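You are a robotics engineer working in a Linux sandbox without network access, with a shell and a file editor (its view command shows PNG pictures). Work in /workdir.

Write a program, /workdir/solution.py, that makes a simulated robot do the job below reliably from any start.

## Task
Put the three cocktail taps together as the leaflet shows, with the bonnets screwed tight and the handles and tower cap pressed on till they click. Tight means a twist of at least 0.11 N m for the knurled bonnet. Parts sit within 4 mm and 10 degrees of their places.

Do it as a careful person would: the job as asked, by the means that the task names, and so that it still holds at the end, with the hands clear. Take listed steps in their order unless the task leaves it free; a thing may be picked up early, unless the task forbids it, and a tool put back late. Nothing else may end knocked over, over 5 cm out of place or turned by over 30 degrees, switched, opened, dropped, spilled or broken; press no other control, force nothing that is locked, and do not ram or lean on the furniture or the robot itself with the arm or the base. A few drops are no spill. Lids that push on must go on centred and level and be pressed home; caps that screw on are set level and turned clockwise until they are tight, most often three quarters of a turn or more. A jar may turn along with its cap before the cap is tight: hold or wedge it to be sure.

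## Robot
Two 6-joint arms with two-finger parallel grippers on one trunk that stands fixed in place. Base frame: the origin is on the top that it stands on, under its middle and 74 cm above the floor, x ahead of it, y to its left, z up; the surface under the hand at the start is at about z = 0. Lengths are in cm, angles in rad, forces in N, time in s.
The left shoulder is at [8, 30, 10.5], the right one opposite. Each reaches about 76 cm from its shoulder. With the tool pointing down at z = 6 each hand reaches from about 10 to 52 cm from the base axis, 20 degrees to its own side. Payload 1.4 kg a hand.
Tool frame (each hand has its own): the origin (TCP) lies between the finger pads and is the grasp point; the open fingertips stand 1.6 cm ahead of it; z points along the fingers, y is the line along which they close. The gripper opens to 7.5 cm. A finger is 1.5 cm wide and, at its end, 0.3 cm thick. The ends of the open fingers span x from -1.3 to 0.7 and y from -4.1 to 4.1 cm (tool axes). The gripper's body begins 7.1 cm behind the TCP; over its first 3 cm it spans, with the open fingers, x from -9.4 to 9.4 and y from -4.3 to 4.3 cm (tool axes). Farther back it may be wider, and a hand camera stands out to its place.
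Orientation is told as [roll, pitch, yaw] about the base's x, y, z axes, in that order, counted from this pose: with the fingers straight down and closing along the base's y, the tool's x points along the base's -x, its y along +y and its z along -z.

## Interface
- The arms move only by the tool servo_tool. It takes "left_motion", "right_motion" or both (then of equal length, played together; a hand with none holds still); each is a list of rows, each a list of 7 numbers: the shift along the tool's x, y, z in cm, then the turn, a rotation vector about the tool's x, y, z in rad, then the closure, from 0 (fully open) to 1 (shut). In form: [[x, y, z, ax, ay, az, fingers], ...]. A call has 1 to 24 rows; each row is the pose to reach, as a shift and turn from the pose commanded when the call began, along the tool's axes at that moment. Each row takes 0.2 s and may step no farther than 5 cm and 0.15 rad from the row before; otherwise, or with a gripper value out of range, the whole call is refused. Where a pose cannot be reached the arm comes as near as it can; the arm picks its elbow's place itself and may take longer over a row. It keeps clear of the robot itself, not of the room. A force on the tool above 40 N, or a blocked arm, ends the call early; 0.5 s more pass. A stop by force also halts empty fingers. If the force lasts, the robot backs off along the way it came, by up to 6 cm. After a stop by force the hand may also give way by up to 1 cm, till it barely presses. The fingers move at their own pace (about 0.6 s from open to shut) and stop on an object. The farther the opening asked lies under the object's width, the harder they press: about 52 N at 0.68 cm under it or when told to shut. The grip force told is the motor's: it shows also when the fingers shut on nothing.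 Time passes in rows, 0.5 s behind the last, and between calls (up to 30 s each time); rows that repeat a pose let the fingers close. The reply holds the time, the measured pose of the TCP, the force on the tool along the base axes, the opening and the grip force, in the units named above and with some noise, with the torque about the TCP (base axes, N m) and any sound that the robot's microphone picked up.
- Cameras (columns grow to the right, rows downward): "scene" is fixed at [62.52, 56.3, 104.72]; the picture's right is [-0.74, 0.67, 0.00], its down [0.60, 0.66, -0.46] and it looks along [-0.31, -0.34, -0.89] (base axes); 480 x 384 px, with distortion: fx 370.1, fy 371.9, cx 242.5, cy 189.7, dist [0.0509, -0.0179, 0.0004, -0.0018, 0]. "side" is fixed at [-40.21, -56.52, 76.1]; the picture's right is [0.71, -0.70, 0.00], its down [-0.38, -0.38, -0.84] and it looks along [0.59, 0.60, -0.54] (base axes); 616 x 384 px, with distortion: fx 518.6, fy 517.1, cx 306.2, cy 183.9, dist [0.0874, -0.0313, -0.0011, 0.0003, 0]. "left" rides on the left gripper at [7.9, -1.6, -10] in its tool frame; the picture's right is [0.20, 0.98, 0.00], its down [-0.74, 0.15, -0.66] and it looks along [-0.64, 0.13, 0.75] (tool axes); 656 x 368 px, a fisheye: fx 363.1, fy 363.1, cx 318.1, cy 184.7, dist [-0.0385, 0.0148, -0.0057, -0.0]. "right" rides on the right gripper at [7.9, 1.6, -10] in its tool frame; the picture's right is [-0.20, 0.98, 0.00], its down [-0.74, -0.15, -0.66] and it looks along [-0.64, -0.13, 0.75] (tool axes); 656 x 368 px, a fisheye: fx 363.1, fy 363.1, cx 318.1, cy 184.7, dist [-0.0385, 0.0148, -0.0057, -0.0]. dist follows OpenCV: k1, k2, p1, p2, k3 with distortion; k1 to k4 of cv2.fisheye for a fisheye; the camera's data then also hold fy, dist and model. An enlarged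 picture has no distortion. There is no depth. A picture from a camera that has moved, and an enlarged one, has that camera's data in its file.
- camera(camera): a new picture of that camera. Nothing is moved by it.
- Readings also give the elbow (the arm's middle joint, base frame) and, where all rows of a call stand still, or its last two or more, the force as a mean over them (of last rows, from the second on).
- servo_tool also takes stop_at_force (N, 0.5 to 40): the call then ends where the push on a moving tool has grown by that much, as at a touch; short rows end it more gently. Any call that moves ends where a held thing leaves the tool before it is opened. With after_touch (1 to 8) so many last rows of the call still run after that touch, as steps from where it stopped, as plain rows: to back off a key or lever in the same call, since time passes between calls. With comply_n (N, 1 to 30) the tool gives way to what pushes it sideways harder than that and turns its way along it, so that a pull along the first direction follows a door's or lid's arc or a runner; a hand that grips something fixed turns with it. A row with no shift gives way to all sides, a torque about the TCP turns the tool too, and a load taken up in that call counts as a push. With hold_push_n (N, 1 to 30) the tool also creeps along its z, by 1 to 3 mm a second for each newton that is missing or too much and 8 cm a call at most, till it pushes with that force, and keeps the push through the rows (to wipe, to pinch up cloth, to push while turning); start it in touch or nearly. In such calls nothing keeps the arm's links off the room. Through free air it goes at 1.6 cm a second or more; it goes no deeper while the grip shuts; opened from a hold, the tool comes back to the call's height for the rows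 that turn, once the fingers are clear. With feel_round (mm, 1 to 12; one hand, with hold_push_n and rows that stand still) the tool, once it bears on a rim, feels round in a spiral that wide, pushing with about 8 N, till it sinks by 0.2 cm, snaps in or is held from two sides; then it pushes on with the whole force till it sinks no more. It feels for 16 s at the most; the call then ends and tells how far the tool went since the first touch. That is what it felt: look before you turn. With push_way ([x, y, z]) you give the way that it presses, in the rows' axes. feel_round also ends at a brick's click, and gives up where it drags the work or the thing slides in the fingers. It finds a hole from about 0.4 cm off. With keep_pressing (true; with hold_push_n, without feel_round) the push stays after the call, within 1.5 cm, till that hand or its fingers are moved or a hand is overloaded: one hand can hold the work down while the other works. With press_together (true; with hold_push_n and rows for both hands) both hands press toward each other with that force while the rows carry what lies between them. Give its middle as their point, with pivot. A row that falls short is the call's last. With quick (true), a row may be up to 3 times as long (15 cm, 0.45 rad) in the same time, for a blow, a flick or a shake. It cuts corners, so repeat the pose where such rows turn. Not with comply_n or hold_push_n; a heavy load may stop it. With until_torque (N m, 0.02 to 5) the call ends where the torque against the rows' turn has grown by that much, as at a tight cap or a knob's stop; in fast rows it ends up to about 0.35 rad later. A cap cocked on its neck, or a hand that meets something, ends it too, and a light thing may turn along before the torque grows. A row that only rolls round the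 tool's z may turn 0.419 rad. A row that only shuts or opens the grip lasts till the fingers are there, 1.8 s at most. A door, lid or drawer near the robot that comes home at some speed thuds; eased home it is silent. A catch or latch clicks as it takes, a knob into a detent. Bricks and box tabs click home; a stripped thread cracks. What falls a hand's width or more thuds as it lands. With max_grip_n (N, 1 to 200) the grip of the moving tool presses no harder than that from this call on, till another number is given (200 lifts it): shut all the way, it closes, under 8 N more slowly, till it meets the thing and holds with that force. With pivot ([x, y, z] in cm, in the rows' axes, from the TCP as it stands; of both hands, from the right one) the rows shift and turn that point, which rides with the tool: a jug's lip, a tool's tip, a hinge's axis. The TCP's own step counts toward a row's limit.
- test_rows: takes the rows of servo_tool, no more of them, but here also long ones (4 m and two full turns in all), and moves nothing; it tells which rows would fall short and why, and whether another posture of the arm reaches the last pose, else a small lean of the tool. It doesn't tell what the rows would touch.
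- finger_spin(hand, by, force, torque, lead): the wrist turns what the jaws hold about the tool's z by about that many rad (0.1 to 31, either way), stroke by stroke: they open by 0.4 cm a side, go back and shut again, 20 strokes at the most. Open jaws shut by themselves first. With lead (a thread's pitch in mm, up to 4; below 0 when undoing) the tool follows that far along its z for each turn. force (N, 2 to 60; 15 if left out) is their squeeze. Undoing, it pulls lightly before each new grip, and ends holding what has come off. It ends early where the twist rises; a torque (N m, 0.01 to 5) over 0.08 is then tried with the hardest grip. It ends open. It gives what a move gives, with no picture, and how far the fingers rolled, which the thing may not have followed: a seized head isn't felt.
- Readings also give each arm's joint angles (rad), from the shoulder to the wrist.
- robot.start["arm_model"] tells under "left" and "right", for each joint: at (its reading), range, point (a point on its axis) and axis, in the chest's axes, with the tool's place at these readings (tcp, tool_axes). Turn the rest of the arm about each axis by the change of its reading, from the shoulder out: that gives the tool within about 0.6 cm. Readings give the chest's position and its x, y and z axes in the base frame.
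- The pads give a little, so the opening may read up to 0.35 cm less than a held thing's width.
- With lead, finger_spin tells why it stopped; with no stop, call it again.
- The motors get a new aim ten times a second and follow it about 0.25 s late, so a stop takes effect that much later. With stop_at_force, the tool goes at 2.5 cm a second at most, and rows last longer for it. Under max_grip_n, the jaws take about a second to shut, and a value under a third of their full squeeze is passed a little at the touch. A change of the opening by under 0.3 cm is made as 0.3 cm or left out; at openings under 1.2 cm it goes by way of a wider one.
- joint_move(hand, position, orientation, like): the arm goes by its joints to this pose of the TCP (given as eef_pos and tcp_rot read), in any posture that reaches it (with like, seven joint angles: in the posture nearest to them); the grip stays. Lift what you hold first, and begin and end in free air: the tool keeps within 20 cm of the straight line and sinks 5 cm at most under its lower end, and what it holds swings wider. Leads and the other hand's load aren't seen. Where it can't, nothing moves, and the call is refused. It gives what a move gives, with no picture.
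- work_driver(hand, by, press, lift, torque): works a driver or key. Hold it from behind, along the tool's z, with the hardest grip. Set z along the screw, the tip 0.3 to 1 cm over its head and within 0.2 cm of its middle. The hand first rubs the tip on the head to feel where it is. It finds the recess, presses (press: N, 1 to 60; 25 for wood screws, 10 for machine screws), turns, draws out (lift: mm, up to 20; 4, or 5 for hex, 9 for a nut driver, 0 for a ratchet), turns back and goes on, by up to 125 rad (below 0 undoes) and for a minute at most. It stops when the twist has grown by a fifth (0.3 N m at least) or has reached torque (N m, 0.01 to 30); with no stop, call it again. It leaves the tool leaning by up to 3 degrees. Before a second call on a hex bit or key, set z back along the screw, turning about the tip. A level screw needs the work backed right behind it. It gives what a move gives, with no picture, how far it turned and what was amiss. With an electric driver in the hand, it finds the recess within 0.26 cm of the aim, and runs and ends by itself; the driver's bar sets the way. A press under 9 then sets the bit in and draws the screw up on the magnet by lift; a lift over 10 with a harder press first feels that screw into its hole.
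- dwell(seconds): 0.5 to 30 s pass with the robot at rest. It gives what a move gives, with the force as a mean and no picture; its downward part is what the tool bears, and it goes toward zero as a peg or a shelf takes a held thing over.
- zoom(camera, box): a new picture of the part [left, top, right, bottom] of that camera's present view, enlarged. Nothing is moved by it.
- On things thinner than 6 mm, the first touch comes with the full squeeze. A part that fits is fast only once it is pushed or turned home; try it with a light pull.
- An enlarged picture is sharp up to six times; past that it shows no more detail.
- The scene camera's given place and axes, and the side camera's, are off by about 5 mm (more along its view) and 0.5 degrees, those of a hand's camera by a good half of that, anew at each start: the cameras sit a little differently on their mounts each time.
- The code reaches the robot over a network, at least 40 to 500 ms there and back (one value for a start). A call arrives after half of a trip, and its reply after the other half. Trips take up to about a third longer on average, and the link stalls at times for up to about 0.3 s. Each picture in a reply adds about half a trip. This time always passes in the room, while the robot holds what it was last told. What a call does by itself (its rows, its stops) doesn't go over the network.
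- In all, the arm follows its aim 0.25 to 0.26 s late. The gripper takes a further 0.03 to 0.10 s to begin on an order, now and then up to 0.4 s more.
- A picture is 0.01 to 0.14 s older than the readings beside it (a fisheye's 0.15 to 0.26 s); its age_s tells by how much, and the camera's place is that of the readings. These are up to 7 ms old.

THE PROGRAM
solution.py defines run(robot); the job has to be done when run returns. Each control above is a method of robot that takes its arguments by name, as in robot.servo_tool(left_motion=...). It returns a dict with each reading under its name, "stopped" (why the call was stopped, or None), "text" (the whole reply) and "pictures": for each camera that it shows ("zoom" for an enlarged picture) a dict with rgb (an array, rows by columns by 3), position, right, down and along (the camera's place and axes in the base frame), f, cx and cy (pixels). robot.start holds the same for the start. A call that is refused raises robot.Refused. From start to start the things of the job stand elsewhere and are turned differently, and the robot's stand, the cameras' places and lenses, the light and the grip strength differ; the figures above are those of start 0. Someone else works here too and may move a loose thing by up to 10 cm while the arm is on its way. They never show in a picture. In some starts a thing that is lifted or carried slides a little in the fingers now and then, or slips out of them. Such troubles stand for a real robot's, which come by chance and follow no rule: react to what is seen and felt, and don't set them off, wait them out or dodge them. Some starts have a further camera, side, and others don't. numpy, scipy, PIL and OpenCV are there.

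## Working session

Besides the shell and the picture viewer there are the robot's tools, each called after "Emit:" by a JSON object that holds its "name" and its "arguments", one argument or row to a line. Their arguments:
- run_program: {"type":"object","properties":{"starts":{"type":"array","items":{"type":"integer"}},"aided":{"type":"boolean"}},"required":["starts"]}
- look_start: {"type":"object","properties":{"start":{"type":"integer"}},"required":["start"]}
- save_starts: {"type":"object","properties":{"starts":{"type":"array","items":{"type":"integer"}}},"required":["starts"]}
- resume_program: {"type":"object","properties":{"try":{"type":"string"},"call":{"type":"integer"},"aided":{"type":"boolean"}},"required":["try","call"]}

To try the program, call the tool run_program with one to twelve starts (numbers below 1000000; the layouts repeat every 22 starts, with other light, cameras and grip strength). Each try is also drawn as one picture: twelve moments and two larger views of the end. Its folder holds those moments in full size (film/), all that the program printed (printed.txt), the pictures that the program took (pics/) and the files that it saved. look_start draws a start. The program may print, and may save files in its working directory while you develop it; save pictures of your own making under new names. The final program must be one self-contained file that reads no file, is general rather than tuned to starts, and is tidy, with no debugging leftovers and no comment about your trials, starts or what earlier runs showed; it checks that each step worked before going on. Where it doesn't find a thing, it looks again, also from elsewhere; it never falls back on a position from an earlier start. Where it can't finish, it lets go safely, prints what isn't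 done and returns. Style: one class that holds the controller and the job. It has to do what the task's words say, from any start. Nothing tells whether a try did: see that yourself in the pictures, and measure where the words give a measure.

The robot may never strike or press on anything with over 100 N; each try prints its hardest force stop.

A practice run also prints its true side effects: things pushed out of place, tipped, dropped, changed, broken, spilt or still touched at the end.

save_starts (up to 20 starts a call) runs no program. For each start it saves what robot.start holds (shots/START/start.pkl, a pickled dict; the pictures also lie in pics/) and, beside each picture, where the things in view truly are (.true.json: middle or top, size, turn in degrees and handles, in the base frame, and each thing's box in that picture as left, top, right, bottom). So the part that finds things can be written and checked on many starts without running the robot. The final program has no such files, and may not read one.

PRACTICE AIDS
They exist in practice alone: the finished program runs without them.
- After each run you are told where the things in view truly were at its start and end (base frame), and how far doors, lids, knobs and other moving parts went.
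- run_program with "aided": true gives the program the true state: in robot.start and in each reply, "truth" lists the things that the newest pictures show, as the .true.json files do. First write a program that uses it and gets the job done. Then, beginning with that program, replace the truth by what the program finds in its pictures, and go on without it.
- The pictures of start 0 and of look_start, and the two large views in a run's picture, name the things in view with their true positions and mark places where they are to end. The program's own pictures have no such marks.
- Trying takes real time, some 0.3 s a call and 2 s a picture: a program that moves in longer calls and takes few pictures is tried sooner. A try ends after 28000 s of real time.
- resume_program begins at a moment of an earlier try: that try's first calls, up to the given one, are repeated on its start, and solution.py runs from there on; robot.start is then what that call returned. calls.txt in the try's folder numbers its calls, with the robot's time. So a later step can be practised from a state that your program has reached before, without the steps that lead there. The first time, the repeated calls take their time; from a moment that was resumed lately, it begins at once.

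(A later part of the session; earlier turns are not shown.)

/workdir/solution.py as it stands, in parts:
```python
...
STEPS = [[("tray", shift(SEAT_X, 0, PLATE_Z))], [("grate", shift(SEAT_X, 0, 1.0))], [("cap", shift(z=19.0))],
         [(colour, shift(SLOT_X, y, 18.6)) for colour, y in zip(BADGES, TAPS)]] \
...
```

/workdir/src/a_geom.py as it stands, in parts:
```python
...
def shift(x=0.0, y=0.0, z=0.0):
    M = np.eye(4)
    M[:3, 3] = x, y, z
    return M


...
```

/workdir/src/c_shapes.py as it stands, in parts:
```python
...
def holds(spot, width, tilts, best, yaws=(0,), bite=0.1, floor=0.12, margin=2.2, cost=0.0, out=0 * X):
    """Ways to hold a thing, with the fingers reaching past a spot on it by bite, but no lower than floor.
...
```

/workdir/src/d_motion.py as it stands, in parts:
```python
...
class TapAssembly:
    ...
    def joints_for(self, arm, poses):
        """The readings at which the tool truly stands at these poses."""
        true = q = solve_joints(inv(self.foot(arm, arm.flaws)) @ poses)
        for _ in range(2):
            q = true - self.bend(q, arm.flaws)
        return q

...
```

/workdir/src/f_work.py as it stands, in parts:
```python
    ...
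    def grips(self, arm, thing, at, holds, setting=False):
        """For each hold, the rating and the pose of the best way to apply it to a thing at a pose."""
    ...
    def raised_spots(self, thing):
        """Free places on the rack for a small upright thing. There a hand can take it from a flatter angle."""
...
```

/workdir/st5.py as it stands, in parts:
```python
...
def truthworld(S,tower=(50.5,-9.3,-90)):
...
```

```bash
cd /workdir && cat src/a_geom.py; cat study3.py; cat devrun.py; cat x6.py x9.py
```

```text
"""Assembles three cocktail taps on their tower, in the order of the leaflet.

Lengths are in cm, angles in rad unless a name says otherwise. Poses are 4 x 4 matrices.
The world frame stands on the table under the tower's column: x to the tower's back,
y to its left, z up. Things are found by fitting the edges of their shapes to pictures.
"""
from itertools import islice, permutations, product, takewhile
from types import SimpleNamespace as Record

import cv2
import numpy as np
from numpy.linalg import inv, norm
from scipy.ndimage import maximum_filter
from scipy.optimize import least_squares
from scipy.sparse import csr_matrix
from scipy.sparse.csgraph import dijkstra
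from scipy.spatial import ConvexHull, KDTree
from scipy.spatial.distance import cdist
from scipy.spatial.transform import Rotation

X, Y, Z = np.eye(3)
DEG = np.pi / 180


def altered(record, **changes):
    return Record(**{**vars(record), **changes})


# ---------------------------------------------------------------- poses

def shift(x=0.0, y=0.0, z=0.0):
    M = np.eye(4)
    M[:3, 3] = x, y, z
    return M


def turn(axis, angle):
    """Turn about coordinate axis 0, 1 or 2; the angle may be an array."""
    angle = np.asarray(angle, float)
    M = np.broadcast_to(np.eye(4), angle.shape + (4, 4)).copy()
    i, j = (axis + 1) % 3, (axis + 2) % 3
    M[..., i, i] = M[..., j, j] = np.cos(angle)
    M[..., j, i] = np.sin(angle)
    M[..., i, j] = -np.sin(angle)
    return M


def twist(v):
    """Pose of a shift and a rotation vector."""
    M = shift(*v[:3])
    M[:3, :3] = cv2.Rodrigues(np.array(v[3:], float))[0]
    return M


def untwist(M):
    return np.concatenate([M[..., :3, 3], Rotation.from_matrix(M[..., :3, :3]).as_rotvec()], -1)


def apply(M, points):
    return np.asarray(points, float) @ M[:3, :3].T + M[:3, 3]


def heading(M):
    return np.arctan2(M[1, 0], M[0, 0]) if abs(M[2, 2]) > 0.7 else np.arctan2(M[1, 2], M[0, 2])


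def levelled(M, z):
    """The upright pose at height z that is nearest to M."""
    return shift(M[0, 3], M[1, 3], z) @ turn(2, heading(M))


def pointing(tilt, yaw):
    """Tool axes that point down and lean forward by tilt, facing yaw (both in degrees)."""
    return turn(2, np.multiply(yaw, DEG)) @ turn(1, np.pi - np.multiply(tilt, DEG))


def aimed(a, b):
    """A pose at point a whose z points at b."""
    d = np.subtract(b, a)
    return shift(*a) @ turn(2, np.arctan2(d[1], d[0])) @ turn(1, np.arccos(d[2] / norm(d)))


def line(A, B, step=0.5, angle=0.04):
    """Poses on the straight way from A to B, both included."""
    v = untwist(inv(A) @ B)
    n = max(1, int(np.ceil(max(norm(v[:3]) / step, norm(v[3:]) / angle))))
    return np.array([A @ twist(v * k / n) for k in range(n + 1)])


# ---------------------------------------------------------------- arm

SIDE = {"left": 1, "right": -1}
SHOULDER, UPPER_ARM, FOREARM, WRIST, TOOL = (2.0, 0.0, 10.5), 26.40, 25.22, 7.39, (4.35, 0.0, 16.67)
LIMITS = np.array([[-2.0, -1.535, 0.1, -1.29, -1.53, -2.055], [2.0, 2.05, 2.81, 1.775, 1.53, 2.055]])
LEVERS = np.array([45.0, 45.0, 35.0, 25.0, 20.0, 14.0])     # how far each joint's turn moves the hand
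STIFFNESS = np.array([200.0, 200.0, 200.0, 10.0, 10.0, 10.0])     # N m per rad that a joint lags
# An arm's flaws: shift and turn of its foot, offsets of joints two to six, sag of joints two to five per N m.
USUAL_FLAWS = np.r_[[0.0] * 11, 0.06 * DEG, 0.12 * DEG, 0.4 * DEG, 0.5 * DEG]
FLAW_SPREAD = np.r_[1.5, 1.5, 0.8, 0.015, 0.015, 0.05, [0.04] * 5, 0.05 * DEG, 0.08 * DEG, 0.2 * DEG, 0.3 * DEG]


def chain(q):
    """Frames of the six joints and the tool, in the arm's own frame, for joint angles q."""
    q = np.asarray(q)
    links = (np.eye(4), shift(*SHOULDER), shift(z=UPPER_ARM), shift(z=FOREARM), shift(z=WRIST), np.eye(4))
    frames = [np.eye(4)]
    for i, (link, axis) in enumerate(zip(links, (2, 1, 1, 1, 0, 2))):
        frames.append(frames[-1] @ link @ turn(axis, q[..., i]))
    return frames[1:] + [frames[-1] @ shift(*TOOL)]


def solve_joints(M):
    """Joint angles for tool poses in the arm's own frame; NaN where they are too far."""
    R = M[..., :3, :3]
    wrist = M[..., :3, 3] - R @ TOOL
    swing = np.arctan2(wrist[..., 1], wrist[..., 0])
    R = turn(2, -swing)[..., :3, :3] @ R
    pitch = np.arctan2(-R[..., 0, 2], -R[..., 2, 2]) + np.pi
    r = np.hypot(wrist[..., 0], wrist[..., 1]) - SHOULDER[0] - WRIST * np.sin(pitch)
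    z = wrist[..., 2] - SHOULDER[2] - WRIST * np.cos(pitch)
    c = (r * r + z * z - UPPER_ARM ** 2 - FOREARM ** 2) / (2 * UPPER_ARM * FOREARM)
    elbow = np.arccos(np.where(np.abs(c) <= 1, c, np.nan))
    lift = np.arctan2(r, z) - np.arctan2(FOREARM * np.sin(elbow), UPPER_ARM + FOREARM * np.cos(elbow))
    return np.stack([swing, lift, elbow, pitch - lift - elbow, -np.arcsin(np.clip(R[..., 1, 2], -1, 1)),
                     np.arctan2(R[..., 1, 0], R[..., 1, 1])], -1)


def spaced(path, step):
    """Postures along a path of postures, at most a step apart."""
    return np.vstack([np.linspace(a, b, 1 + int(norm((b - a) * LEVERS) / step), endpoint=False)
                      for a, b in zip(path, path[1:])] + [path[-1]])


def cheapest_way(q, toll, free):
    """The cheapest free way from the first of some postures to the second, from neighbour to neighbour."""
    lengths, others = KDTree(q * LEVERS).query(q * LEVERS, min(len(q), 24))
    costs = (lengths ** 1.2 * (toll[:, None] + toll[others])).ravel()
    graph = csr_matrix((costs, others.ravel(), np.arange(len(q) + 1) * others.shape[1]), (len(q),) * 2)
    graph, tried = graph.maximum(graph.T), set()
    while len(tried) < len(q):
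        total, onward = dijkstra(graph, indices=1, return_predecessors=True)
        if total[0] > 1e9:
            break
        way = [0]
        while way[-1] != 1:
            way.append(onward[way[-1]])
        new = set(zip(way, way[1:])) - tried
        tried |= new
        stuck = [(i, j) for i, j in new if not free(q[[i, j]])]
        if not stuck:
            return q[way]
        for i, j in stuck:
            graph[i, j] = graph[j, i] = 2e9
    return None


def near_any(q, postures):
    """Which of the postures q lie close to any of some others."""
    return (norm((q[..., None, :] - np.reshape(postures, (-1, 6))) * LEVERS, axis=-1) < 3).any(-1)


def gravity_torques(q):
    """What the links' weight asks of joints two to five (N m)."""
    F = chain(q)
    at = [f[..., :3, 3] for f in F]
    masses = ((1, (at[1] + at[2]) / 2, 1.3), (2, (at[2] + at[3]) / 2, 1.0), (3, at[4], 0.4),
              (4, (F[6] @ [-3.5, 0, -12, 1])[..., :3], 1.05))
    return np.stack([sum((F[i][..., :3, axis] * np.cross(c - at[i], -0.098 * m * Z)).sum(-1)
                         for j, c, m in masses if j >= i)
                     for i, axis in ((1, 1), (2, 1), (3, 1), (4, 0))], -1)


def give(q):
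    """How far beyond a posture the soft joints have to aim for each newton that the tool is to press down."""
    return (chain(q)[6][2, 3] - chain(q + 0.01 * np.eye(6))[6][:, 2, 3]) / STIFFNESS


def read_pose(reply, hand):
    """The tool's pose as read, in the arm's own frame."""
    M = shift(*(np.array(reply[hand + "_eef_pos"]) - [6, 30 * SIDE[hand], 0]))
    M[:3, :3] = Rotation.from_euler("xyz", reply[hand + "_tcp_rot"]).as_matrix() @ np.diag([-1.0, 1.0, -1.0])
    return M


def hand_balls(hand, width):
    """Balls (x, y, z, radius) in the tool frame that make up the gripper."""
    finger = [(x, y, z, r) for xs, y, z, r in (
        ((0.3, -0.45), 0.15, 1.4, 0.2), ((0.2, -0.5, -1.2), 0.22, 0.6, 0.3), ((0.1, -1, -2.1), 0.35, -0.7, 0.42),
        ((-0.1, -1.7, -3.3), 0.75, -2.2, 0.7), ((-0.4, -2.3, -4.4), 1.25, -3.8, 1.0),
        ((-0.6, -3.2, -6, -8.5), 1.4, -5.5, 1.2)) for x in xs]
    s = -SIDE[hand]
    return np.array([(x, k * (y + width / 2), z, r) for k in (1, -1) for x, y, z, r in finger]
                    + [(x, y, -7.4, 1.65) for x in (-8.4, -6.5, -4.5, -2.6, -0.7) for y in (-2.9, 0, 2.9)]
                    + [(-4.35, 0, z, 3.1) for z in (-10.5, -13, -15.5, -18)]
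                    + [(x, s * x / 5, -12, 0.9) for x in (-0.5, 1.5, 3.5, 5.5)] + [(8.35, s * 1.6, -10.9, 1.7)])


FINGER_BALLS = 36
LINK_BALLS = {1: [(0, 0, z, 4.0) for z in (18, 22, 26)],
              2: [(-2, 0, z, 4.5) for z in (4, 9, 14, 19)],
              3: [(0, 0, 0, 3.6), (-4.5, 0, 2.5, 3.0), (-6.0, 0, WRIST, 3.4)]}
# The robot itself keeps these balls about its hand off these capsules (end, end, radius) about its stand.
GUARD = np.vstack([np.linspace((*a, r), (*b, r), 4) * [1, k, 1, 1] for k in (1, -1) for a, b, r in (
    ((0.1, 3.8, 1.2), (0.2, 6.0, -6.2), 1.05), ((-1.4, 3.4, -1.2), (-7.7, 5.3, -6.6), 1.85))]
    + [(9.0, y, z, 1.2) for y in (-1.9, 1.9) for z in (-8.4, -11.2)])
STAND = [((6.3, 22.3, 3.3), (6.3, 37.4, 3.3), 3.5), ((6, 30, 9), (6, 30, 10.3), 5.9), ((0, 0, 0), (0, 0, 1.3), 5.6),
         ((1.1, 0, 7), (-25, 0, 66), 2.0)]


def leeway(hand, q):
    """How much nearer to its stand the robot lets a hand come from each posture."""
    tool = shift(6, 30 * SIDE[hand]) @ chain(q)[6]
    middles = GUARD[:, :3] @ np.swapaxes(tool[:, :3, :3], 1, 2) + tool[:, None, :3, 3]
    middles[..., 1] = np.abs(middles[..., 1])
    gaps = []
    for a, b, radius in STAND:
        along, off = np.subtract(b, a), middles - a
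        gaps.append(norm(off - np.clip(off @ along / (along @ along), 0, 1)[..., None] * along, axis=2) - radius)
    return (np.min(gaps, 0) - GUARD[:, 3]).min(1)


# ---------------------------------------------------------------- convex solids, as rows (normal, offset)

def block(lo, hi):
    return np.c_[np.vstack([np.eye(3), -np.eye(3)]), np.r_[hi, -np.array(lo)]]


def cone(r0, z0, r1, z1, n=12):
    t = np.arange(n) * 2 * np.pi / n
    slope = (r1 - r0) / (z1 - z0)
    sides = np.c_[np.cos(t), np.sin(t), np.tile([-slope, r0 * np.cos(np.pi / n) - slope * z0], (n, 1))]
    return np.vstack([sides / np.hypot(1, slope), [0, 0, 1, z1], [0, 0, -1, -z0]])


def moved(M, solids):
    return [np.c_[S[:, :3] @ M[:3, :3].T, S[:, 3] + S[:, :3] @ M[:3, :3].T @ M[:3, 3]] for S in solids]


def rod(a, b, r, n=10):
    return moved(aimed(a, b), [cone(r, 0, r, norm(np.subtract(b, a)), n)])[0]


def distance(points, solids):
    """How far each point is from the nearest solid, or a little less."""
    S = np.vstack(solids)
    first = np.cumsum([0] + [len(s) for s in solids[:-1]])
    return np.concatenate([np.maximum.reduceat(some @ S[:, :3].T - S[:, 3], first, 1).min(1)
                           for some in np.array_split(points, 1 + len(points) // 2000)])


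def hidden(points, eye, solids, slack=0.04):
    """Which points lie behind a solid, seen from eye."""
    if not solids:
        return np.zeros(len(points), bool)
    S = np.vstack(solids)
    first = np.cumsum([0] + [len(s) for s in solids[:-1]])
    along = (eye - points) @ S[:, :3].T
    t = (S[:, 3] - slack - points @ S[:, :3].T) / np.where(np.abs(along) < 1e-9, 1e-9, along)
    enter = np.maximum.reduceat(np.where(along < -1e-9, t, 0), first, 1)
    leave = np.minimum.reduceat(np.where(along >= -1e-9, t, 1), first, 1)
    return (np.maximum(enter, 0) < np.minimum(leave, 1)).any(1)
from dev import *
import dev
def world(run):
    T=load_class(); d=T.__new__(T); f=min(glob.glob('/workdir/runs/'+run+'/state_*.pkl'),key=lambda f:int(f.split('_')[-1][:-4])); vars(d).update(pickle.load(open(f,'rb')))
    for t in d.things: t.tumbled=getattr(t,'tumbled',False)
    for a in d.arms: a.barred=[]; a.read=chain(d.parking(a))[6]; a.drift=np.eye(4)
    d.room=[np.array([[-1.0, 0, 0, -TABLE[1][0]]]), np.array([[0, -1.0, 0, -TABLE[1][1]]])] + moved(d.stand, [cone(4.5, 0, 4.5, 10), rod((0, 0, 7), (-25, 0, 66), 3)] + [S for y in (30, -30) for S in moved(shift(6, y), [cone(4, 0, 6.5, 16), block((-3.6, -10, 0), (3.6, 10, 0.2))])])
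    d.reply={'left_width':7.5,'right_width':7.5,'t':0}
    return d
def name(m):
    k=m.thing.kind; h=m.hold
    return '%s%d%s%s(%.1f)'%(m.arm.name[0],round(np.arccos(-h.pose[2,2])/DEG),'R' if k in BADGES and h.width>2 else 'x' if k=='tray' and h.out[0] else '','' if m.final else '>',m.value)
def sim(d,kind,goal,routes=True):
    out=[]; d.piece=None
    for hop in range(6):
        t0=time.time(); m=d.next_move(kind,goal)
        if m.value<-9: out.append('NONE'); break
        s=name(m); d.piece=t=m.thing; arm=m.arm
        if routes:
            try:
                pose=d.grips(arm,t,t.pose,[m.hold])[1][0]; t.pose=pose@inv(m.hold.pose); arm.width=m.hold.opening
                d.route(arm,d.parking(arm),d.joints_for(arm,shift(z=2)@pose@shift(z=-3)))
                t.grip=inv(m.hold.pose); t.hold=m.hold; arm.held=t
                p2=d.grips(arm,t,m.place,[m.hold],True)[1][0]; L=PARTS[kind].lift
                p=d.route(arm,d.joints_for(arm,shift(z=L)@pose),d.joints_for(arm,shift(z=L)@p2))
                P=d.frames(arm,spaced(p,3))[6]@t.grip; tl=np.arccos(np.clip(P[:,:3,2]@P[-1,:3,2],-1,1).min())/DEG
                if tl>25: s+='~%d'%tl
            except dev.Setback as e: s+='!ROUTE'
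            arm.held=None; arm.width=7.5
        if time.time()-t0>12: s+='[%ds]'%(time.time()-t0)
        out.append(s); t.pose=m.place
        if m.final: break
    t=d.piece or next((t for t in d.things if t.kind==kind and not t.done and not t.lost),None)
    if t: t.pose=goal; t.done=t.placed=True
    if t and kind=='bonnet':
        try: a,h,p=d.choose_stroke(t); out.append('s%s%d'%(a.name[0],len(p)))
        except dev.Setback: out.append('sNONE')
        t.pose=shift(z=-.5)@goal
    if t and PARTS[kind].click:
        p=d.prod(t,d.touches(apply(t.pose,Z*(BOUNDS[kind][1,2]-.5)),-Z,75 if kind=='handle' else 20),0*Z); out.append('p%.1f'%p.value)
    d.piece=None
    return kind[:3]+':'+','.join(out)
if __name__=='__main__':
    for run in sys.argv[1:]:
        d=world(run); row=[]; t0=time.time()
        for step in STEPS:
            for kind,goal in (d.best_order(step) if len(step)>1 else step): row.append(sim(d,kind,goal))
        print(run,round(time.time()-t0),*row,flush=True)

import pickle,time,traceback
np.set_printoptions(suppress=True,precision=2,linewidth=200)
class Proxy:
    def __init__(s,r): s.r=r; s.start=r.start; s.Refused=r.Refused; s.log=[]; s.n=0
    def __getattr__(s,name):
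        def f(**kw):
            r=getattr(s.r,name)(**kw); s.n+=1
            s.log.append((s.n,name,kw,{k:v for k,v in r.items() if k!='pictures'})); return r
        return f
_fit=fit; FITS=[]
def fit(s,M,views,*a,**k):
    r=_fit(s,M,views,*a,**k)
    FITS.append(dict(n=getattr(views[0],'n',None),s=s,M0=M,M=r.pose,match=r.match,count=r.count,C=views[0].pose.copy(),screens=views[0].screens,who=sys._getframe(1).f_code.co_name)); return r
_track=track
def track(s,poses,view,*a,**k):
    n=len(FITS); r=_track(s,poses,view,*a,**k); del FITS[n:]; who=sys._getframe(1).f_code.co_name
    FITS.append(dict(n=getattr(view,'n',None),s=s,M0=poses[0],M=r.pose,match=r.match,count=r.count,C=view.pose.copy(),screens=view.screens,who=who))
    M0=poses[0]@a[2]; M=r.pose@a[2]
    if DEV and who!='inspect': DEV[0].say(who,'match',r.match,r.count,'moved mm',((M[:3,3]-M0[:3,3])*10).round(1),'deg',(untwist(M@inv(M0))[3:]/DEG).round(1))
    return r
import sys
DEV=[]; STATE=None
class Dev(TapAssembly):
    def __init__(s,robot):
        s.px=Proxy(robot); s.out=open('log.txt','w'); s.snaps=[]; s.t0=time.time()
        if STATE:
            import glob
            f=glob.glob('/workdir/runs/%s*/state_%d.pkl'%STATE)[0]
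            s.doubts=[]; vars(s).update(pickle.load(open(f,'rb'))); s.robot=s.px; s.px.n=STATE[1]; s.call('dwell',seconds=.5)
        else: super().__init__(s.px)
    def truth(s,name):
        T=[t for t in next(e[3]['truth'] for e in s.px.log[::-1] if e[3].get('truth')) if name in t['name']]
        return [(s.stand@shift(*t['centre'][:2],t['foot_top_z'][0])@turn(2,(t['yaw']+90)*DEG),t) for t in T]
    drop=False; carrying=None
    def travel(s,arm,goal):
        s.carrying=arm if arm.held else None
        try: super().travel(arm,goal)
        finally: s.carrying=None
    def shove(s,thing,goal):
        t=time.time(); s.say('SHOVE',thing.kind,thing.pose[:3,3]); super().shove(thing,goal); s.say('shoved',thing.pose[:3,3],heading(thing.pose)/DEG,round(time.time()-t),*s.tr(thing))
    def find_again(s,thing):
        t=time.time(); s.say('FIND',thing.kind)
        try: super().find_again(thing)
        finally: s.say('FOUND' if not thing.lost else 'NOTFOUND',thing.kind,round(time.time()-t),*(() if thing.pose is None else (apply(inv(s.stand),middle_of(thing.kind,thing.pose)),'tilt',np.arccos(thing.pose[2,2])/DEG,*s.tr(thing))))
    def call(s,name,**kw):
        if s.drop and s.carrying and name=='servo_tool':
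            arm=s.carrying; key=arm.name+'_motion'; s.drop=False; rows=kw[key]
            k=int(s.random.integers(4,10) if s.random.random()<.75 else s.random.integers(4,max(len(rows)-2,5))); rows=[list(r) for r in rows[:k]]
            for r in rows[-2:]: r[6]=max(0.,1-(arm.held.hold.width+1.5)/7.5)
            super().call(name,**{key:rows}); s.say('DROP',arm.held.kind,k,s.pose_of(arm.held)[:3,3]); kw={key:[[0.]*6+[1.]]*5}
        r=super().call(name,**kw)
        if name!='zoom':
            r['text']=r['text'].replace('the force on the tool changed by as much as was asked','FORCE').replace("; the commanded pose now lies on the row's line, as far along as the tool got",'')
            x=[l for l in r['text'].split('\n') if not l.startswith(('left_','right_','chest','t:','head','stops so')) and 'joints allow' not in l]
            if x: s.say('   >',{k:v for k,v in kw.items() if 'motion' not in k and k!='push_way'},x)
        return r
    def off(s,arm,pose,tag=''):
        T=s.tool(arm); s.say(tag,'off mm',((T[:3,3]-pose[:3,3])*10).round(1),'deg',(untwist(T@inv(pose))[3:]/DEG).round(1),'F',s.reply[arm.name+'_wrist_force'],'T',s.reply[arm.name+'_ft_torque'],'w',s.reply[arm.name+'_width'],s.reply[arm.name+'_gripper_force'])
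    def approach(s,arm,pose,heights,tolerance):
        super().approach(arm,pose,heights,tolerance)
        if len(heights)>1: s.off(arm,shift(z=heights[-1])@pose,'approach')
    def say(s,*a):
        print(f"[{s.px.n} {s.reply['t']:.0f}s]",*[np.round(x,2) if isinstance(x,(float,np.floating)) else x for x in a],file=s.out); s.out.flush()
    def snap(s,arm,point,half):
        v=super().snap(arm,point,half); v.n=s.px.n
        s.snaps.append(dict(n=v.n,hand=arm.name,joints=v.joints,eye=arm.eye,flaws=arm.flaws,stand=s.stand,held=arm.held and (arm.held.kind,arm.held.grip))); return v
    def zoom(s,*a):
        v=super().zoom(*a); v.n=s.px.n; return v
    def inspect(s,camera,thing,*a):
        r=super().inspect(camera,thing,*a); s.say('INSPECT',thing.kind,camera.name,'sure' if r.sure else 'no','match',r.match,'paint',r.paint,'share',r.share,'own',r.own,'n',r.count,'at',r.pose[:3,3],heading(r.pose)/DEG,'tilt',np.arccos(r.pose[2,2])/DEG); return r
    def tr(s,thing):
        T=next((e[3]['truth'] for e in s.px.log[::-1] if e[3].get('truth')),[]); p=apply(inv(s.stand)@s.pose_of(thing),BOUNDS[thing.kind].mean(0))
        T=[t for t in T if NAMES[next(k for k in NAMES if k in t['name'])]==thing.kind]
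        if T: t=min(T,key=lambda t:norm(t['centre']-p)); return 'true',t['centre'],t['foot_top_z'],t['yaw'],t['tilt']
        return ('?',)
    def fetch(s,arm,thing,hold):
        s.say('fetch',thing.kind,arm.name,'tilt',np.arccos(-hold.pose[2,2])/DEG,'w',hold.width,hold.out); super().fetch(arm,thing,hold); s.off(arm,s.tool(arm),'lifted')
    def release(s,arm,pose):
        t=arm.held; s.off(arm,pose@inv(t.grip),'release'); s.say('   ',*s.tr(t)); super().release(arm,pose)
    def press_home(s,thing):
        s.pressing=thing
        try: super().press_home(thing)
        finally: s.pressing=None; s.say('pressed',*s.tr(thing))
    def slide(s,arm,goal,*a,**k):
        r=super().slide(arm,goal,*a,**k)
        if k.get('stop_at_force',99)<=10 and arm.held: s.off(arm,goal,'  low'); s.say('       ',*s.tr(arm.held))
        return r
    def shift_aim(s,arm,old,new):
        r=super().shift_aim(arm,old,new); s.say('   push',s.tool(arm)[:3,3],s.tool(arm)[:3,2],s.reply[arm.name+'_wrist_force'],*s.tr(s.pressing)); return r
    def sight_place(s,arm,*a):
        super().sight_place(arm,*a)
        if arm.held and arm.held.kind not in FLAT: s.say('CROSS',arm.held.kind,arm.name,'hand',apply(inv(s.stand)@s.pose_of(arm.held),BOUNDS[arm.held.kind].mean(0)),'z',s.tool(arm)[:2,2],*s.tr(arm.held))
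    def stroke(s,arm,poses,axis):
        r=super().stroke(arm,poses,axis); s.say('   stroke',len(poses),r,s.reply[arm.name+'_ft_torque'],*s.tr(Record(kind='bonnet',pose=shift(*s.tool(arm)[:3,3])))); return r
    def reach_for(s,arm,thing,pose,opening):
        if opening==0: s.say('  prod',arm.name,apply(pose,1.5*Z),'z',pose[:3,2])
        return super().reach_for(arm,thing,pose,opening)
    def route(s,arm,a,b):
        t=time.time(); p=super().route(arm,a,b); L=norm(np.diff(p,axis=0)*LEVERS,axis=1).sum(); D=norm((b-a)*LEVERS)
        if arm.held:
            P=s.frames(arm,spaced(p,3))[6]@arm.held.grip; s.say('carry',arm.held.kind,round(D),round(L),'top',P[:,2,3].max(),'tilt',np.arccos(P[:,2,2].min())/DEG,'cpu',round(time.time()-t,1))
        elif L>D+50 or time.time()-t>8: s.say('detour',arm.name,round(D),round(L),len(p),round(time.time()-t,1))
        return p
    def nudge(s,thing,goal):
        a=thing.pose.copy(); s.say('nudge',goal); super().nudge(thing,goal); s.say('nudged',(thing.pose-a)[:3,3],heading(inv(a)@thing.pose)/DEG)
    def sight_long(s,thing,goal):
        r=super().sight_long(thing,goal); s.say('SEEN',thing.kind,r,thing.pose[:3,3],'up',thing.pose[:2,2]/DEG,'yaw',heading(thing.pose)/DEG,*s.tr(thing)); return r
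    def sight_on_tower(s,arm,thing):
        r=super().sight_on_tower(arm,thing); s.say('SEEN',thing.kind,r,thing.pose[:3,3],(untwist(thing.pose)[3:]/DEG).round(1),'tilt',np.arccos(thing.pose[2,2])/DEG,*s.tr(thing)); return r
    def scan(s,view,thing,count):
        r=super().scan(view,thing,count); s.say('SCAN' if thing.fell else 'scan',view.n,view.camera.name,thing.kind,len(r)); return r
    def report(s,e):
        if type(e) is not RuntimeError: s.say(traceback.format_exc())
        s.say('SETBACK',e,*(s.tr(s.piece) if s.piece else ())); print(s.px.n,e); s.checkpoint('setback')
    def learn(s,arm,view,seen,truly,doubt):
        super().learn(arm,view,seen,truly,doubt); s.say('learn',arm.name,seen.match,untwist(inv(truly)@seen.pose)*np.r_[1,1,1,[1/DEG]*3])
    def dump(s):
        arms=[{k:v for k,v in vars(a).items() if k!='lens'} for a in s.arms]
        pickle.dump(dict(log=s.px.log,fits=FITS,snaps=s.snaps,arms=arms,stand=s.stand,things=s.things),open('log.pkl','wb'))
    def checkpoint(s,tag):
        st={k:v for k,v in vars(s).items() if k not in('robot','px','out','snaps','t0','reply','persist')}
        pickle.dump(st,open(f'state_{s.px.n}.pkl','wb')); s.say('checkpoint',tag,round(time.time()-s.t0))
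def run(robot):
    d=Dev(robot); DEV.append(d)
    try: experiment(d)
    except Exception: d.say(traceback.format_exc()); print(traceback.format_exc()[-600:])
    d.dump(); print('calls',d.px.n,'real',round(time.time()-d.t0))
NAMES={'drip tray':'tray','drip grate':'grate','negroni':'red','spritz':'orange','mojito':'green','lever':'lever','bush':'bush','bonnet':'bonnet','handle':'handle','cap':'cap'}
def tower_truth(d,zmin=15):
    T=next(e[3]['truth'] for e in d.px.log[::-1] if e[3].get('truth'))
    d.say('TRUTH',[(t['name'].split()[-1],t['centre'],t['foot_top_z'],t['yaw'],t['tilt']) for t in T if t['centre'][2]>zmin])
def pick_of(d,kind,i=0): return [t for t in d.things if t.kind==kind and t.pose[2,3]<10][i]
def carry(d,thing,goal):
    arm,hold=d.choose_grip(thing,goal); d.say(thing.kind,arm.name,np.arccos(-hold[2,2])/DEG)
    d.fetch(arm,thing,hold); d.off(arm,d.tool(arm),'lifted'); d.checkpoint('held')
    pose=d.hover(arm,goal); d.checkpoint('over'); return arm,pose
def experiment(d):
    if not STATE: assert d.persist(d.get_ready,3); d.checkpoint('ready')
    def go(n):
        for step in STEPS:
            step=[(k,g) for k,g in step if any(k==k2 and norm((g-g2)[:3,3])<1 for k2,g2 in d.todo)]
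            for kind,goal in (d.best_order(step) if len(step)>1 else step):
                d.say('STEP',kind,goal[:3,3]); d.mount(kind,goal); d.checkpoint('done '+kind)
    d.persist(go,1); d.persist(d.stand_back,4); print('LEFT',[k for k,g in d.todo])
STATE=('037_start76',429)
def experiment(d):
    def go(n):
        for kind,goal in d.todo[:1]:
            d.say('STEP',kind,goal[:3,3]); d.mount(kind,goal); d.checkpoint('done '+kind)
        # the fallen one next
    d.persist(go,1)
    for t in d.things:
        if t.kind=='handle' and not t.done: 
            m=d.plan(t,d.todo[-1][1]); d.say('plan',t.pose[:3,3],t.lost,t.tumbled,m.value,m.final)
    print('LEFT',[k for k,g in d.todo])
```

```bash
cd /workdir && cat src/d_motion.py
```

```text
Setback = RuntimeError      # a step did not go as planned and has to be tried anew
TROUBLES = (Setback, ValueError)


class TapAssembly:
    """The controller of the two arms and the job."""

    def __init__(self, robot):
        self.robot = robot
        self.reply = robot.start
        self.random = np.random.default_rng(0)
        self.sounds = []
        self.stand = np.eye(4)      # the robot's base frame in the world
        self.cameras = [Record(name=name, lens=picture)
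                        for name, picture in robot.start["pictures"].items() if name not in SIDE]
        self.things = []
        self.piece = None           # the thing that is being mounted
        self.todo = sum(STEPS, [])
        self.room = []
        self.unseen = []            # where things may stand that are not found yet
        self.doubts = []            # finds that have shown only once: (thing, its pose before, the sight)
        self.arms = []
        for hand in SIDE:
            arm = Record(name=hand, lens=robot.start["pictures"][hand], width=7.5, squeeze=None, held=None,
                         flaws=USUAL_FLAWS, sights=[], drift=np.eye(4), barred=[])
            arm.read = read_pose(robot.start, hand)
            arm.eye = inv(self.footing(arm) @ arm.read) @ make_view(arm.lens).pose      # the camera in the tool frame
            self.arms.append(arm)

    # ------------------------------------------------------------ where the arms truly are

    @staticmethod
    def footing(arm):
        return shift(6, 30 * SIDE[arm.name])

    def foot(self, arm, flaws):
        return arm.drift @ self.stand @ self.footing(arm) @ twist(flaws[:6])

    @staticmethod
    def bend(q, flaws):
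        """How far the joints truly stand from their readings: offsets, and sag under the links' weight."""
        return np.r_[0, flaws[6:11]] + gravity_torques(q) @ (np.eye(4, 6, 1) * flaws[11:, None])

    def frames(self, arm, q, flaws=None):
        flaws = arm.flaws if flaws is None else flaws
        foot = self.foot(arm, flaws)
        return [foot @ F for F in chain(q + self.bend(q, flaws))]

    @staticmethod
    def joints(arm):
        return solve_joints(arm.read)

    @staticmethod
    def within_limits(q):
        return bool(((q > LIMITS[0] - 0.005) & (q < LIMITS[1] + 0.005)).all())

    def tool(self, arm):
        return self.frames(arm, self.joints(arm))[6]

    def joints_for(self, arm, poses):
        """The readings at which the tool truly stands at these poses."""
        true = q = solve_joints(inv(self.foot(arm, arm.flaws)) @ poses)
        for _ in range(2):
            q = true - self.bend(q, arm.flaws)
        return q

    def learn(self, arm, view, seen, truly, doubt):
        """Refits the arm's flaws, given that a thing that truly stands at a pose, within doubt, was seen."""
        cover = inv(seen.info + np.diag([0.01] * 3 + [1.0] * 3)) + np.diag(np.square(doubt))
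        arm.sights.append((view.joints, inv(self.frames(arm, view.joints)[6]) @ seen.pose, inv(truly),
                           inv(np.linalg.cholesky(cover))))
        q, in_tool, back, weight = (np.array(v) for v in zip(*arm.sights))

        def misfit(flaws):
            off = weight @ untwist(back @ self.frames(arm, q, flaws)[6] @ in_tool)[..., None]
            return np.r_[off.ravel(), (flaws - USUAL_FLAWS) / FLAW_SPREAD]

        arm.flaws = least_squares(misfit, arm.flaws, x_scale=FLAW_SPREAD, loss="soft_l1", f_scale=2, max_nfev=20).x

    # ------------------------------------------------------------ keeping clear

    def balls(self, arm, q, width, load=None):
        """Middles (posture, ball, xyz) and radii of the balls that make up an arm and its load."""
        F = self.frames(arm, q)
        groups = [(6, hand_balls(arm.name, width))] + [(i, np.array(b)) for i, b in LINK_BALLS.items()]
        if load is not None:
            points = HULLS[load.kind]
            cell = max(np.ptp(points, axis=0).max() / 12, 0.7)
            points = apply(load.grip, points[np.unique(np.round(points / cell), axis=0, return_index=True)[1]])
            groups.append((6, np.c_[points, np.full(len(points), 0.1)]))
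        middles = [b[:, :3] @ np.swapaxes(F[i][:, :3, :3], 1, 2) + F[i][:, None, :3, 3] for i, b in groups]
        return np.concatenate(middles, 1), np.concatenate([b[:, 3] for _, b in groups])

    def gaps(self, arm, q, width, load=None, but=(), finesse=1.0, alone=False):
        """For each posture, the arm's gaps to its joints' limits, to itself, to the room, to where things are unseen,
        to the things and to the other arm. The fingers' gaps count finesse times."""
        wrist = SHOULDER[0] + np.sin(q[:, 1:4].cumsum(1)) @ [UPPER_ARM, FOREARM, WRIST]
        spare = np.minimum(np.minimum(q - LIMITS[0], LIMITS[1] - q).min(1), 0.4 * q[:, 2] ** 2)
        gaps = np.tile(np.nan_to_num(np.minimum(150 * spare - 4, wrist - 4), nan=-9.0), (6, 1))
        ok = gaps[0] > -5
        if not ok.any():
            return gaps
        middles, radii = self.balls(arm, q[ok], width, load)
        far = np.array([middles[..., 2], *np.full((3, *middles.shape[:2]), 99.0)])
        for i, S in [(0, S) for S in self.room] + [(1, S) for S in self.unseen]:
            far[i] = np.minimum(far[i], (middles @ S[:, :3].T - S[:, 3]).max(2))
        for thing in self.things:
            if thing.lost or thing is arm.held or any(thing is b for b in but):
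                continue
            local = apply(inv(thing.pose), middles)
            lo, hi = BOUNDS[thing.kind]
            near = np.maximum(lo - local, local - hi).max(2) < radii + 3
            if near.any():
                far[2, near] = np.minimum(far[2, near], distance(local[near], SHAPES[thing.kind].solids))
        for other in self.arms:
            if other is not arm and not alone:
                their, sizes = self.balls(other, self.joints(other)[None], other.width, other.held)
                near = np.maximum(their[0].min(0) - middles, middles - their[0].max(0)).max(2) < 12
                far[3, near] = (cdist(middles[near], their[0]) - sizes - 2).min(1, initial=99)
        far -= radii
        far[..., :FINGER_BALLS] *= finesse
        upper = np.flatnonzero(radii == LINK_BALLS[1][0][3])
        hand = middles[:, FINGER_BALLS:upper[0], None] - middles[:, None, upper]
        own = (norm(hand, axis=3) - radii[FINGER_BALLS:upper[0], None] - radii[upper]).min((1, 2))
        gaps[1:, ok] = [np.minimum(own, 2 * leeway(arm.name, q[ok]) - 0.3), *far.min(2)]
        return gaps

    def route(self, arm, start, goal):
        """Postures between which the arm goes freely from start to goal."""
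        ends = np.array([start, goal])
        if not self.within_limits(goal):
            raise Setback("a pose is out of the %s arm's reach" % arm.name)
        slack = self.gaps(arm, ends, arm.width, arm.held) - 0.15
        slack = np.maximum(slack.min(0), np.minimum(slack, 0.5))
        barred = [q for q in arm.barred if not near_any(q, ends)]

        def blocked(q):
            need = np.minimum((slack[:, None] + 0.12 * norm((q[:, None] - ends) * LEVERS, axis=2)).min(2), 2.2)
            return (self.gaps(arm, q, arm.width, arm.held) < need).any(0) | near_any(q, barred)

        def free(path):
            return not blocked(spaced(path, 1.5)).any()

        def toll(q):
            """A way counts more where it raises or tips a load."""
            if not arm.held:
                return np.ones(len(q))
            load = self.frames(arm, np.vstack([ends, q]))[6] @ arm.held.grip
            return 1 + np.maximum(load[2:, 2, 3] - load[:2, 2, 3].max() - 3, 0) / 3 \
                + 5 * norm(load[2:, :3, 2] - load[1, :3, 2], axis=1)

        def effort(path):
            q = spaced(path, 4)
            return norm(np.diff(q, axis=0) * LEVERS, axis=1) @ np.convolve(toll(q), (1, 1), "valid")

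        if free(ends):
            return ends
        q, ways = ends, []
        for wide in (0.15, 0.3, *[0.6] * 14):
            more = self.scatter(arm, ends, wide)
            q = np.vstack([q, more[~blocked(more)]])
            path = cheapest_way(q, toll(q), free)
            ways += [] if path is None else [path]
            if ways and (toll(ways[-1]).max() < 2.5 or len(ways) > 7):
                break
        if not ways:
            raise Setback("no free way for the %s arm" % arm.name)
        path = min(ways, key=effort)
        least = effort(path)
        for _ in range(20 * len(path)):         # takes out detours, of all joints or of some
            q = spaced(path, 5)
            i, j = np.sort(self.random.choice(len(q), 2, replace=False))
            some = self.random.random(6) < self.random.choice((0.3, 1))
            part = np.where(some, np.linspace(q[i], q[j], j + 1 - i), q[i:j + 1])
            other = np.vstack([q[:i], part, q[j + 1:]])
            if effort(other) < 0.98 * least and free(part):
                path, least = other, effort(other)
        return path

    def scatter(self, arm, ends, wide, count=1000):
        """Postures about the way between two. In many of them a load is only shifted and turned level."""
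        share = self.random.uniform(-0.1, 1.1, (count, 1)).clip(0, 1)
        noise = self.random.normal(size=(count, 6)) * wide
        q = ends[0] + share * (ends[1] - ends[0]) + noise * self.random.random((count, 1)) * 1.5
        if arm.held:
            way = line(*self.frames(arm, ends)[6] @ arm.held.grip)
            way = way[(share[:, 0] * (len(way) - 1)).astype(int)]
            loads = turn(2, 2.5 * noise[:, 3]) @ way
            loads[:, :3, 3] = way[:, :3, 3] + noise[:, :3] * [22, 22, 6] + 2 * Z
            q = np.vstack([q[:count // 3], self.joints_for(arm, loads @ inv(arm.held.grip))])
        return q[np.isfinite(q).all(1)]

    # ------------------------------------------------------------ moving

    def call(self, name, **arguments):
        try:
            reply = getattr(self.robot, name)(**arguments)
        except self.robot.Refused as refusal:
            raise Setback("the robot refused a call: %s" % refusal) from None
        if "t" in reply:
            self.reply = reply
            for arm in self.arms:
                arm.read = read_pose(reply, arm.name)
        self.sounds += [line for line in reply["text"].splitlines() if line.startswith("heard")]
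        return reply

    def play(self, arm, poses, **options):
        """Sends poses in the arm's own frame as rows. Gives why the arm stopped short, if it did."""
        closure = 1 - (arm.width if arm.squeeze is None else arm.squeeze) / 7.5
        aim = arm.read
        poses = [P for A, B in zip([aim, *poses], poses) for P in line(A, B, 4.5, 0.145)[1:]]
        for i in range(0, len(poses), 24):
            rows = [[*map(float, untwist(inv(aim) @ P)), float(closure)] for P in poses[i:i + 24]]
            reply = self.call("servo_tool", **{arm.name + "_motion": rows}, **options)
            aim = poses[i:i + 24][-1]
            stop = reply["stopped"] or next((k for k in reply if "out of reach" in k), None)
            if arm.held and self.reply[arm.name + "_width"] < arm.held.hold.width / 2:
                thing, arm.held = arm.held, None
                thing.pose, thing.lost, thing.fell = shift(*(thing.pose + 2 * self.tool(arm))[:3, 3] / 3), True, True
                raise Setback("the %s slipped out of the fingers" % thing.kind)
            if stop:
                return stop
        return None

    def travel(self, arm, goal):
        """Goes to a posture by a free way."""
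        self.swing(arm, self.route(arm, self.joints(arm), goal))

    def swing(self, arm, path):
        q = spaced(path, 0.3)
        poses = chain(q)[6]
        steps = untwist(inv(poses[:-1]) @ poses[1:])
        way = np.r_[0, np.maximum(norm(steps[:, :3], axis=1) / 3.0, norm(steps[:, 3:], axis=1) / 0.11).cumsum()]
        marks = np.linspace(0, way[-1], 2 + int(way[-1]))[1:]
        rows = list(poses[np.searchsorted(way, marks - 1e-9)])
        stop = self.play(arm, rows + rows[-1:] * 2)
        if stop:
            ahead = norm((q - self.joints(arm)) * LEVERS, axis=1).argmin() + 12
            arm.barred.append(q[min(ahead, len(q) - 1)])
            raise Setback("the %s arm stopped on its way: %s" % (arm.name, stop))

    def slide(self, arm, goal, step=1.0, rest=2, **options):
        """Moves the tool straight to a pose in the world. Gives why it stopped short, if it did."""
        way = self.joints_for(arm, line(self.tool(arm), goal, 0.2))[1:]
        end = next(filter(self.within_limits, way[::-1]), self.joints(arm))
        rows = list(line(arm.read, chain(end)[6], step, 0.06)[1:])
        return self.play(arm, rows + rows[-1:] * rest, **options) or "out of reach" * (not self.within_limits(way[-1]))

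    def open_to(self, arm, width):
        if arm.squeeze is not None or abs(width - arm.width) > 0.05:
            arm.width, arm.squeeze = width, None
            self.play(arm, [arm.read] * 2)
```

```bash
cd /workdir && export OMP_NUM_THREADS=1; (timeout 560 python3 st5.py 9 3 > a.txt 2>&1 &) ; timeout 560 python3 st5.py 16 12 > b.txt 2>&1; sleep 1; cat a.txt; echo; cat b.txt
```

```text
   push left side tip [69.6 14.9  1.6] r 65.3 z [ 0.66 -0.05 -0.75] way [-0.2  6.   0. ] v 1.9 q [-0.21  1.07  0.47  0.85 -0.09 -0.82] -> [77.  15.2] -17 7
   push left side tip [67.5 17.7  1.6] r 62.7 z [ 0.62 -0.17 -0.77] way [-8.6  2.7  0. ] v 2.0 q [-0.19  1.    0.56  0.85  0.05  0.06] -> [68.4 17.9] -17 3
tra:l30x(0.4)
   push right drag tip [69.8 -8.5  2.6] r 67.3 z [ 0.65  0.44 -0.62] way [ 0.9 -2.9  0. ] v 2.5 q [ 0.25  1.1   0.46  0.68 -0.27 -0.  ] -> [78.  -4.1] 28 76
   push right drag tip [67.7 -5.9  2.7] r 66.3 z [ 0.51  0.65 -0.56] way [-2.7 -1.4  0. ] v 1.7 q [ 0.23  1.11  0.47  0.67 -0.55 -0.02] -> [75.3 -5. ] 31 74

   push left side tip [70.1 11.   1.6] r 66.9 z [ 0.49 -0.56 -0.66] way [-3.9  8.1  0. ] v 1.4 q [-0.23  1.02  0.67  0.68  0.45  1.54] -> [73.7 16.8] -1 4
tra:l40x(0.2)
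   push left drag tip [70.5  0.4  2.7] r 71.0 z [ 0.67 -0.59 -0.45] way [ 3.3 11.5  0. ] v 1.2 q [-0.31  1.18  0.49  0.37  0.36 -0.58] -> [77.2  1.9] -53 33
   push left drag tip [73.6 11.5  2.6] r 70.1 z [ 0.71 -0.35 -0.61] way [-7.3  9.5  0. ] v 2.4 q [-0.28  1.13  0.46  0.62  0.14  1.  ] -> [71.5 12.2] -43 20
   push left drag tip [62.3 16.8  2.5] r 57.8 z [ 0.62 -0.17 -0.77] way [-11.7   2.7   0. ] v 3.4 q [-0.22  0.74  1.01  0.67  0.02  0.03] -> [60.3 16.2] -36 12
   push left drag tip [54.2 24.6  2.5] r 48.5 z [ 0.62 -0.17 -0.77] way [ 1.2 11.9  0. ] v 3.4 q [-0.08  0.39  1.56  0.47  0.12  0.14] -> [57.6 26.3] -59 4
gra:l40(0.4)
cap:r45(2.7),p3.1
red:l55R>(-0.8),l90R(0.4)
ora:l60(1.8)
gre:l55R(3.1)
lev:l55(1.9)
bus:l35>(-0.3)[13s],l55(0.9)[16s]
bon:NONE,sl7
han:l65(2.8),p3.4
lev:l45(3.2)
lev:l35(3.5)
bus:l45(2.4)
bus:l35(3.4)
bon:l45(2.4),sl9
bon:r45(2.1),sl12
han:l55(3.2),p3.4
han:l45(3.5),p3.4
```

View /workdir/shots/9/pics/000_scene.png

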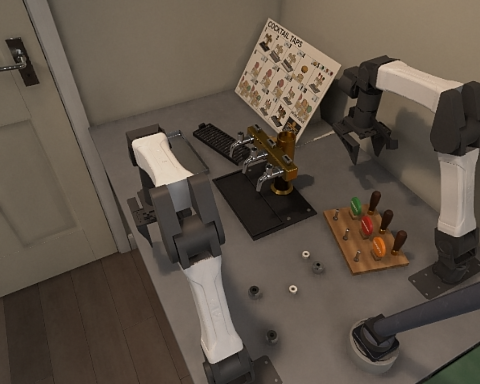

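```bash
cd /workdir && export OMP_NUM_THREADS=1; cat > t1.py <<'E'
from st5 import *
d=truthworld(16)
for kind,goal in sum(STEPS[:6],[]):
    t=next(t for t in d.things if t.kind==kind and not t.done); t.pose=goal; t.done=t.placed=True
t=next(t for t in d.things if t.kind=='bonnet'); goal=STEPS[6][0][1]
print(dev.__dict__.get('params'))
R=d.raised_spots(t); print(len(R))
for z in (.4,.9,1.3,1.7):
  H=holds(z*Z,2.9,(45,50,52,54,56,58,60,62,65,70),25)
  print('z',z,[round(h.pose[2,3],1) for h in H])
  for a in d.arms:
    print(' goal',a.name,d.grips(a,t,goal,H,True)[0].round(1))
    print(' take',a.name,d.grips(a,t,t.pose,H,True)[0].round(1))
    print(' rack',a.name,np.max([d.grips(a,t,r,H,True)[0] for r in R],0).round(1))
a=d.arms[0]; H=holds(.4*Z,2.9,(55,60,65),25); v,p=d.grips(a,t,goal,H,True)
for P in p: print(d.joints_for(a,np.array([P,shift(z=4.9)@P])).round(2))
E
time python3 t1.py; grep -o '"n[a-z0-9]*": [0-9.]*' params.json; grep -o '"holdz": [0-9.]*' params.json
```

```text
<function params at 0x7f0a140b8900>
12
z 0.4 [np.float64(1.7), np.float64(1.6), np.float64(1.6), np.float64(1.5), np.float64(1.5), np.float64(1.5), np.float64(1.4), np.float64(1.4), np.float64(1.3), np.float64(1.2)]
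 goal left [-9.  -9.  -9.  -9.   3.   3.5  3.5  3.5  3.5  3.5]
 take left [ 2.7  1.5 -0.3 -0.8 -1.3 -1.8 -2.3 -2.9 -3.6 -4.9]
 rack left [ 3.5  2.9  2.4  1.9  1.3 -0.4 -0.9 -1.5 -2.2 -3.5]
 goal right [-9.  -9.  -9.  -9.  -9.  -3.6 -6.3 -3.  -3.  -0.5]
 take right [ 2.7  1.5 -0.3 -0.8 -1.3 -1.8 -2.3 -2.9 -3.6 -4.9]
 rack right [ 3.1  2.4  2.2  1.7  1.2 -0.4 -0.9 -1.5 -2.2 -3.5]
z 0.9 [np.float64(2.1), np.float64(2.0), np.float64(1.9), np.float64(1.9), np.float64(1.9), np.float64(1.8), np.float64(1.8), np.float64(1.7), np.float64(1.7), np.float64(1.6)]
 goal left [-9.  -9.  -9.  -9.   3.   3.5  3.5  3.5  3.5  3.5]
 take left [ 3.1  1.8  1.3 -0.4 -1.  -1.5 -2.  -2.5 -3.3 -4.6]
 rack left [ 3.5  3.2  2.7  2.2  1.7 -0.1 -0.6 -1.1 -1.9 -3.2]
 goal right [-9.  -9.  -9.  -9.  -9.  -9.  -4.3 -3.2 -3.  -0.4]
 take right [ 3.1  1.9  1.3 -0.4 -1.  -1.5 -2.  -2.5 -3.3 -4.6]
 rack right [ 3.3  2.8  2.5  2.   1.5 -0.1 -0.6 -1.1 -1.9 -3.2]
z 1.3 [np.float64(2.5), np.float64(2.4), np.float64(2.3), np.float64(2.3), np.float64(2.3), np.float64(2.2), np.float64(2.2), np.float64(2.1), np.float64(2.1), np.float64(2.0)]
 goal left [-9.  -9.  -9.  -9.  -0.5  3.5  3.5  3.5  3.5  3.5]
 take left [ 3.5  2.2  1.7 -0.  -0.6 -1.1 -1.6 -2.1 -2.9 -4.2]
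 rack left [ 3.5  3.5  3.1  2.6  2.1  1.6 -0.2 -0.7 -1.5 -2.8]
 goal right [-9.  -9.  -9.  -9.  -9.  -7.1 -1.9 -4.5 -3.  -0.2]
 take right [ 3.5  2.3  1.7 -0.  -0.6 -1.1 -1.6 -2.1 -2.9 -4.2]
 rack right [ 3.3  3.2  2.9  2.4  1.9  1.4 -0.2 -0.7 -1.5 -2.8]
z 1.7 [np.float64(2.9), np.float64(2.8), np.float64(2.7), np.float64(2.7), np.float64(2.7), np.float64(2.6), np.float64(2.6), np.float64(2.5), np.float64(2.5), np.float64(2.4)]
 goal left [-9.  -9.  -9.  -9.  -2.8  3.5  3.5  3.5  3.5  3.5]
 take left [ 3.5  2.6  2.1  1.6 -0.2 -0.7 -1.2 -1.7 -2.5 -3.8]
 rack left [ 3.5  3.5  3.5  3.   2.5  2.   1.5 -0.3 -1.1 -2.4]
 goal right [-9.  -9.  -9.  -9.  -9.  -4.7 -2.2 -2.1 -3.  -0.1]
 take right [ 3.5  2.7  2.1  1.6 -0.2 -0.7 -1.2 -1.7 -2.5 -3.8]
 rack right [ 3.3  3.2  3.2  2.8  2.3  1.8  1.2 -0.3 -1.1 -2.4]
[[-0.51  0.59  0.72  0.83  0.01  0.01]
 [-0.51  0.74  0.26  1.15  0.01  0.01]]
[[-0.46  0.52  0.9   0.65  0.21  0.12]
 [-0.46  0.59  0.6   0.89  0.21  0.12]]
[[-0.45  0.45  1.07  0.46  0.22  0.11]
 [-0.45  0.48  0.83  0.67  0.22  0.11]]
"nr": 1.427
"nz": 1.7136
"nr2": 1.088
"nz0": 0.05
"nh": 0.46
"holdz": 2.7
real	0m7.321s
user	0m7.033s
sys	0m0.231s
```

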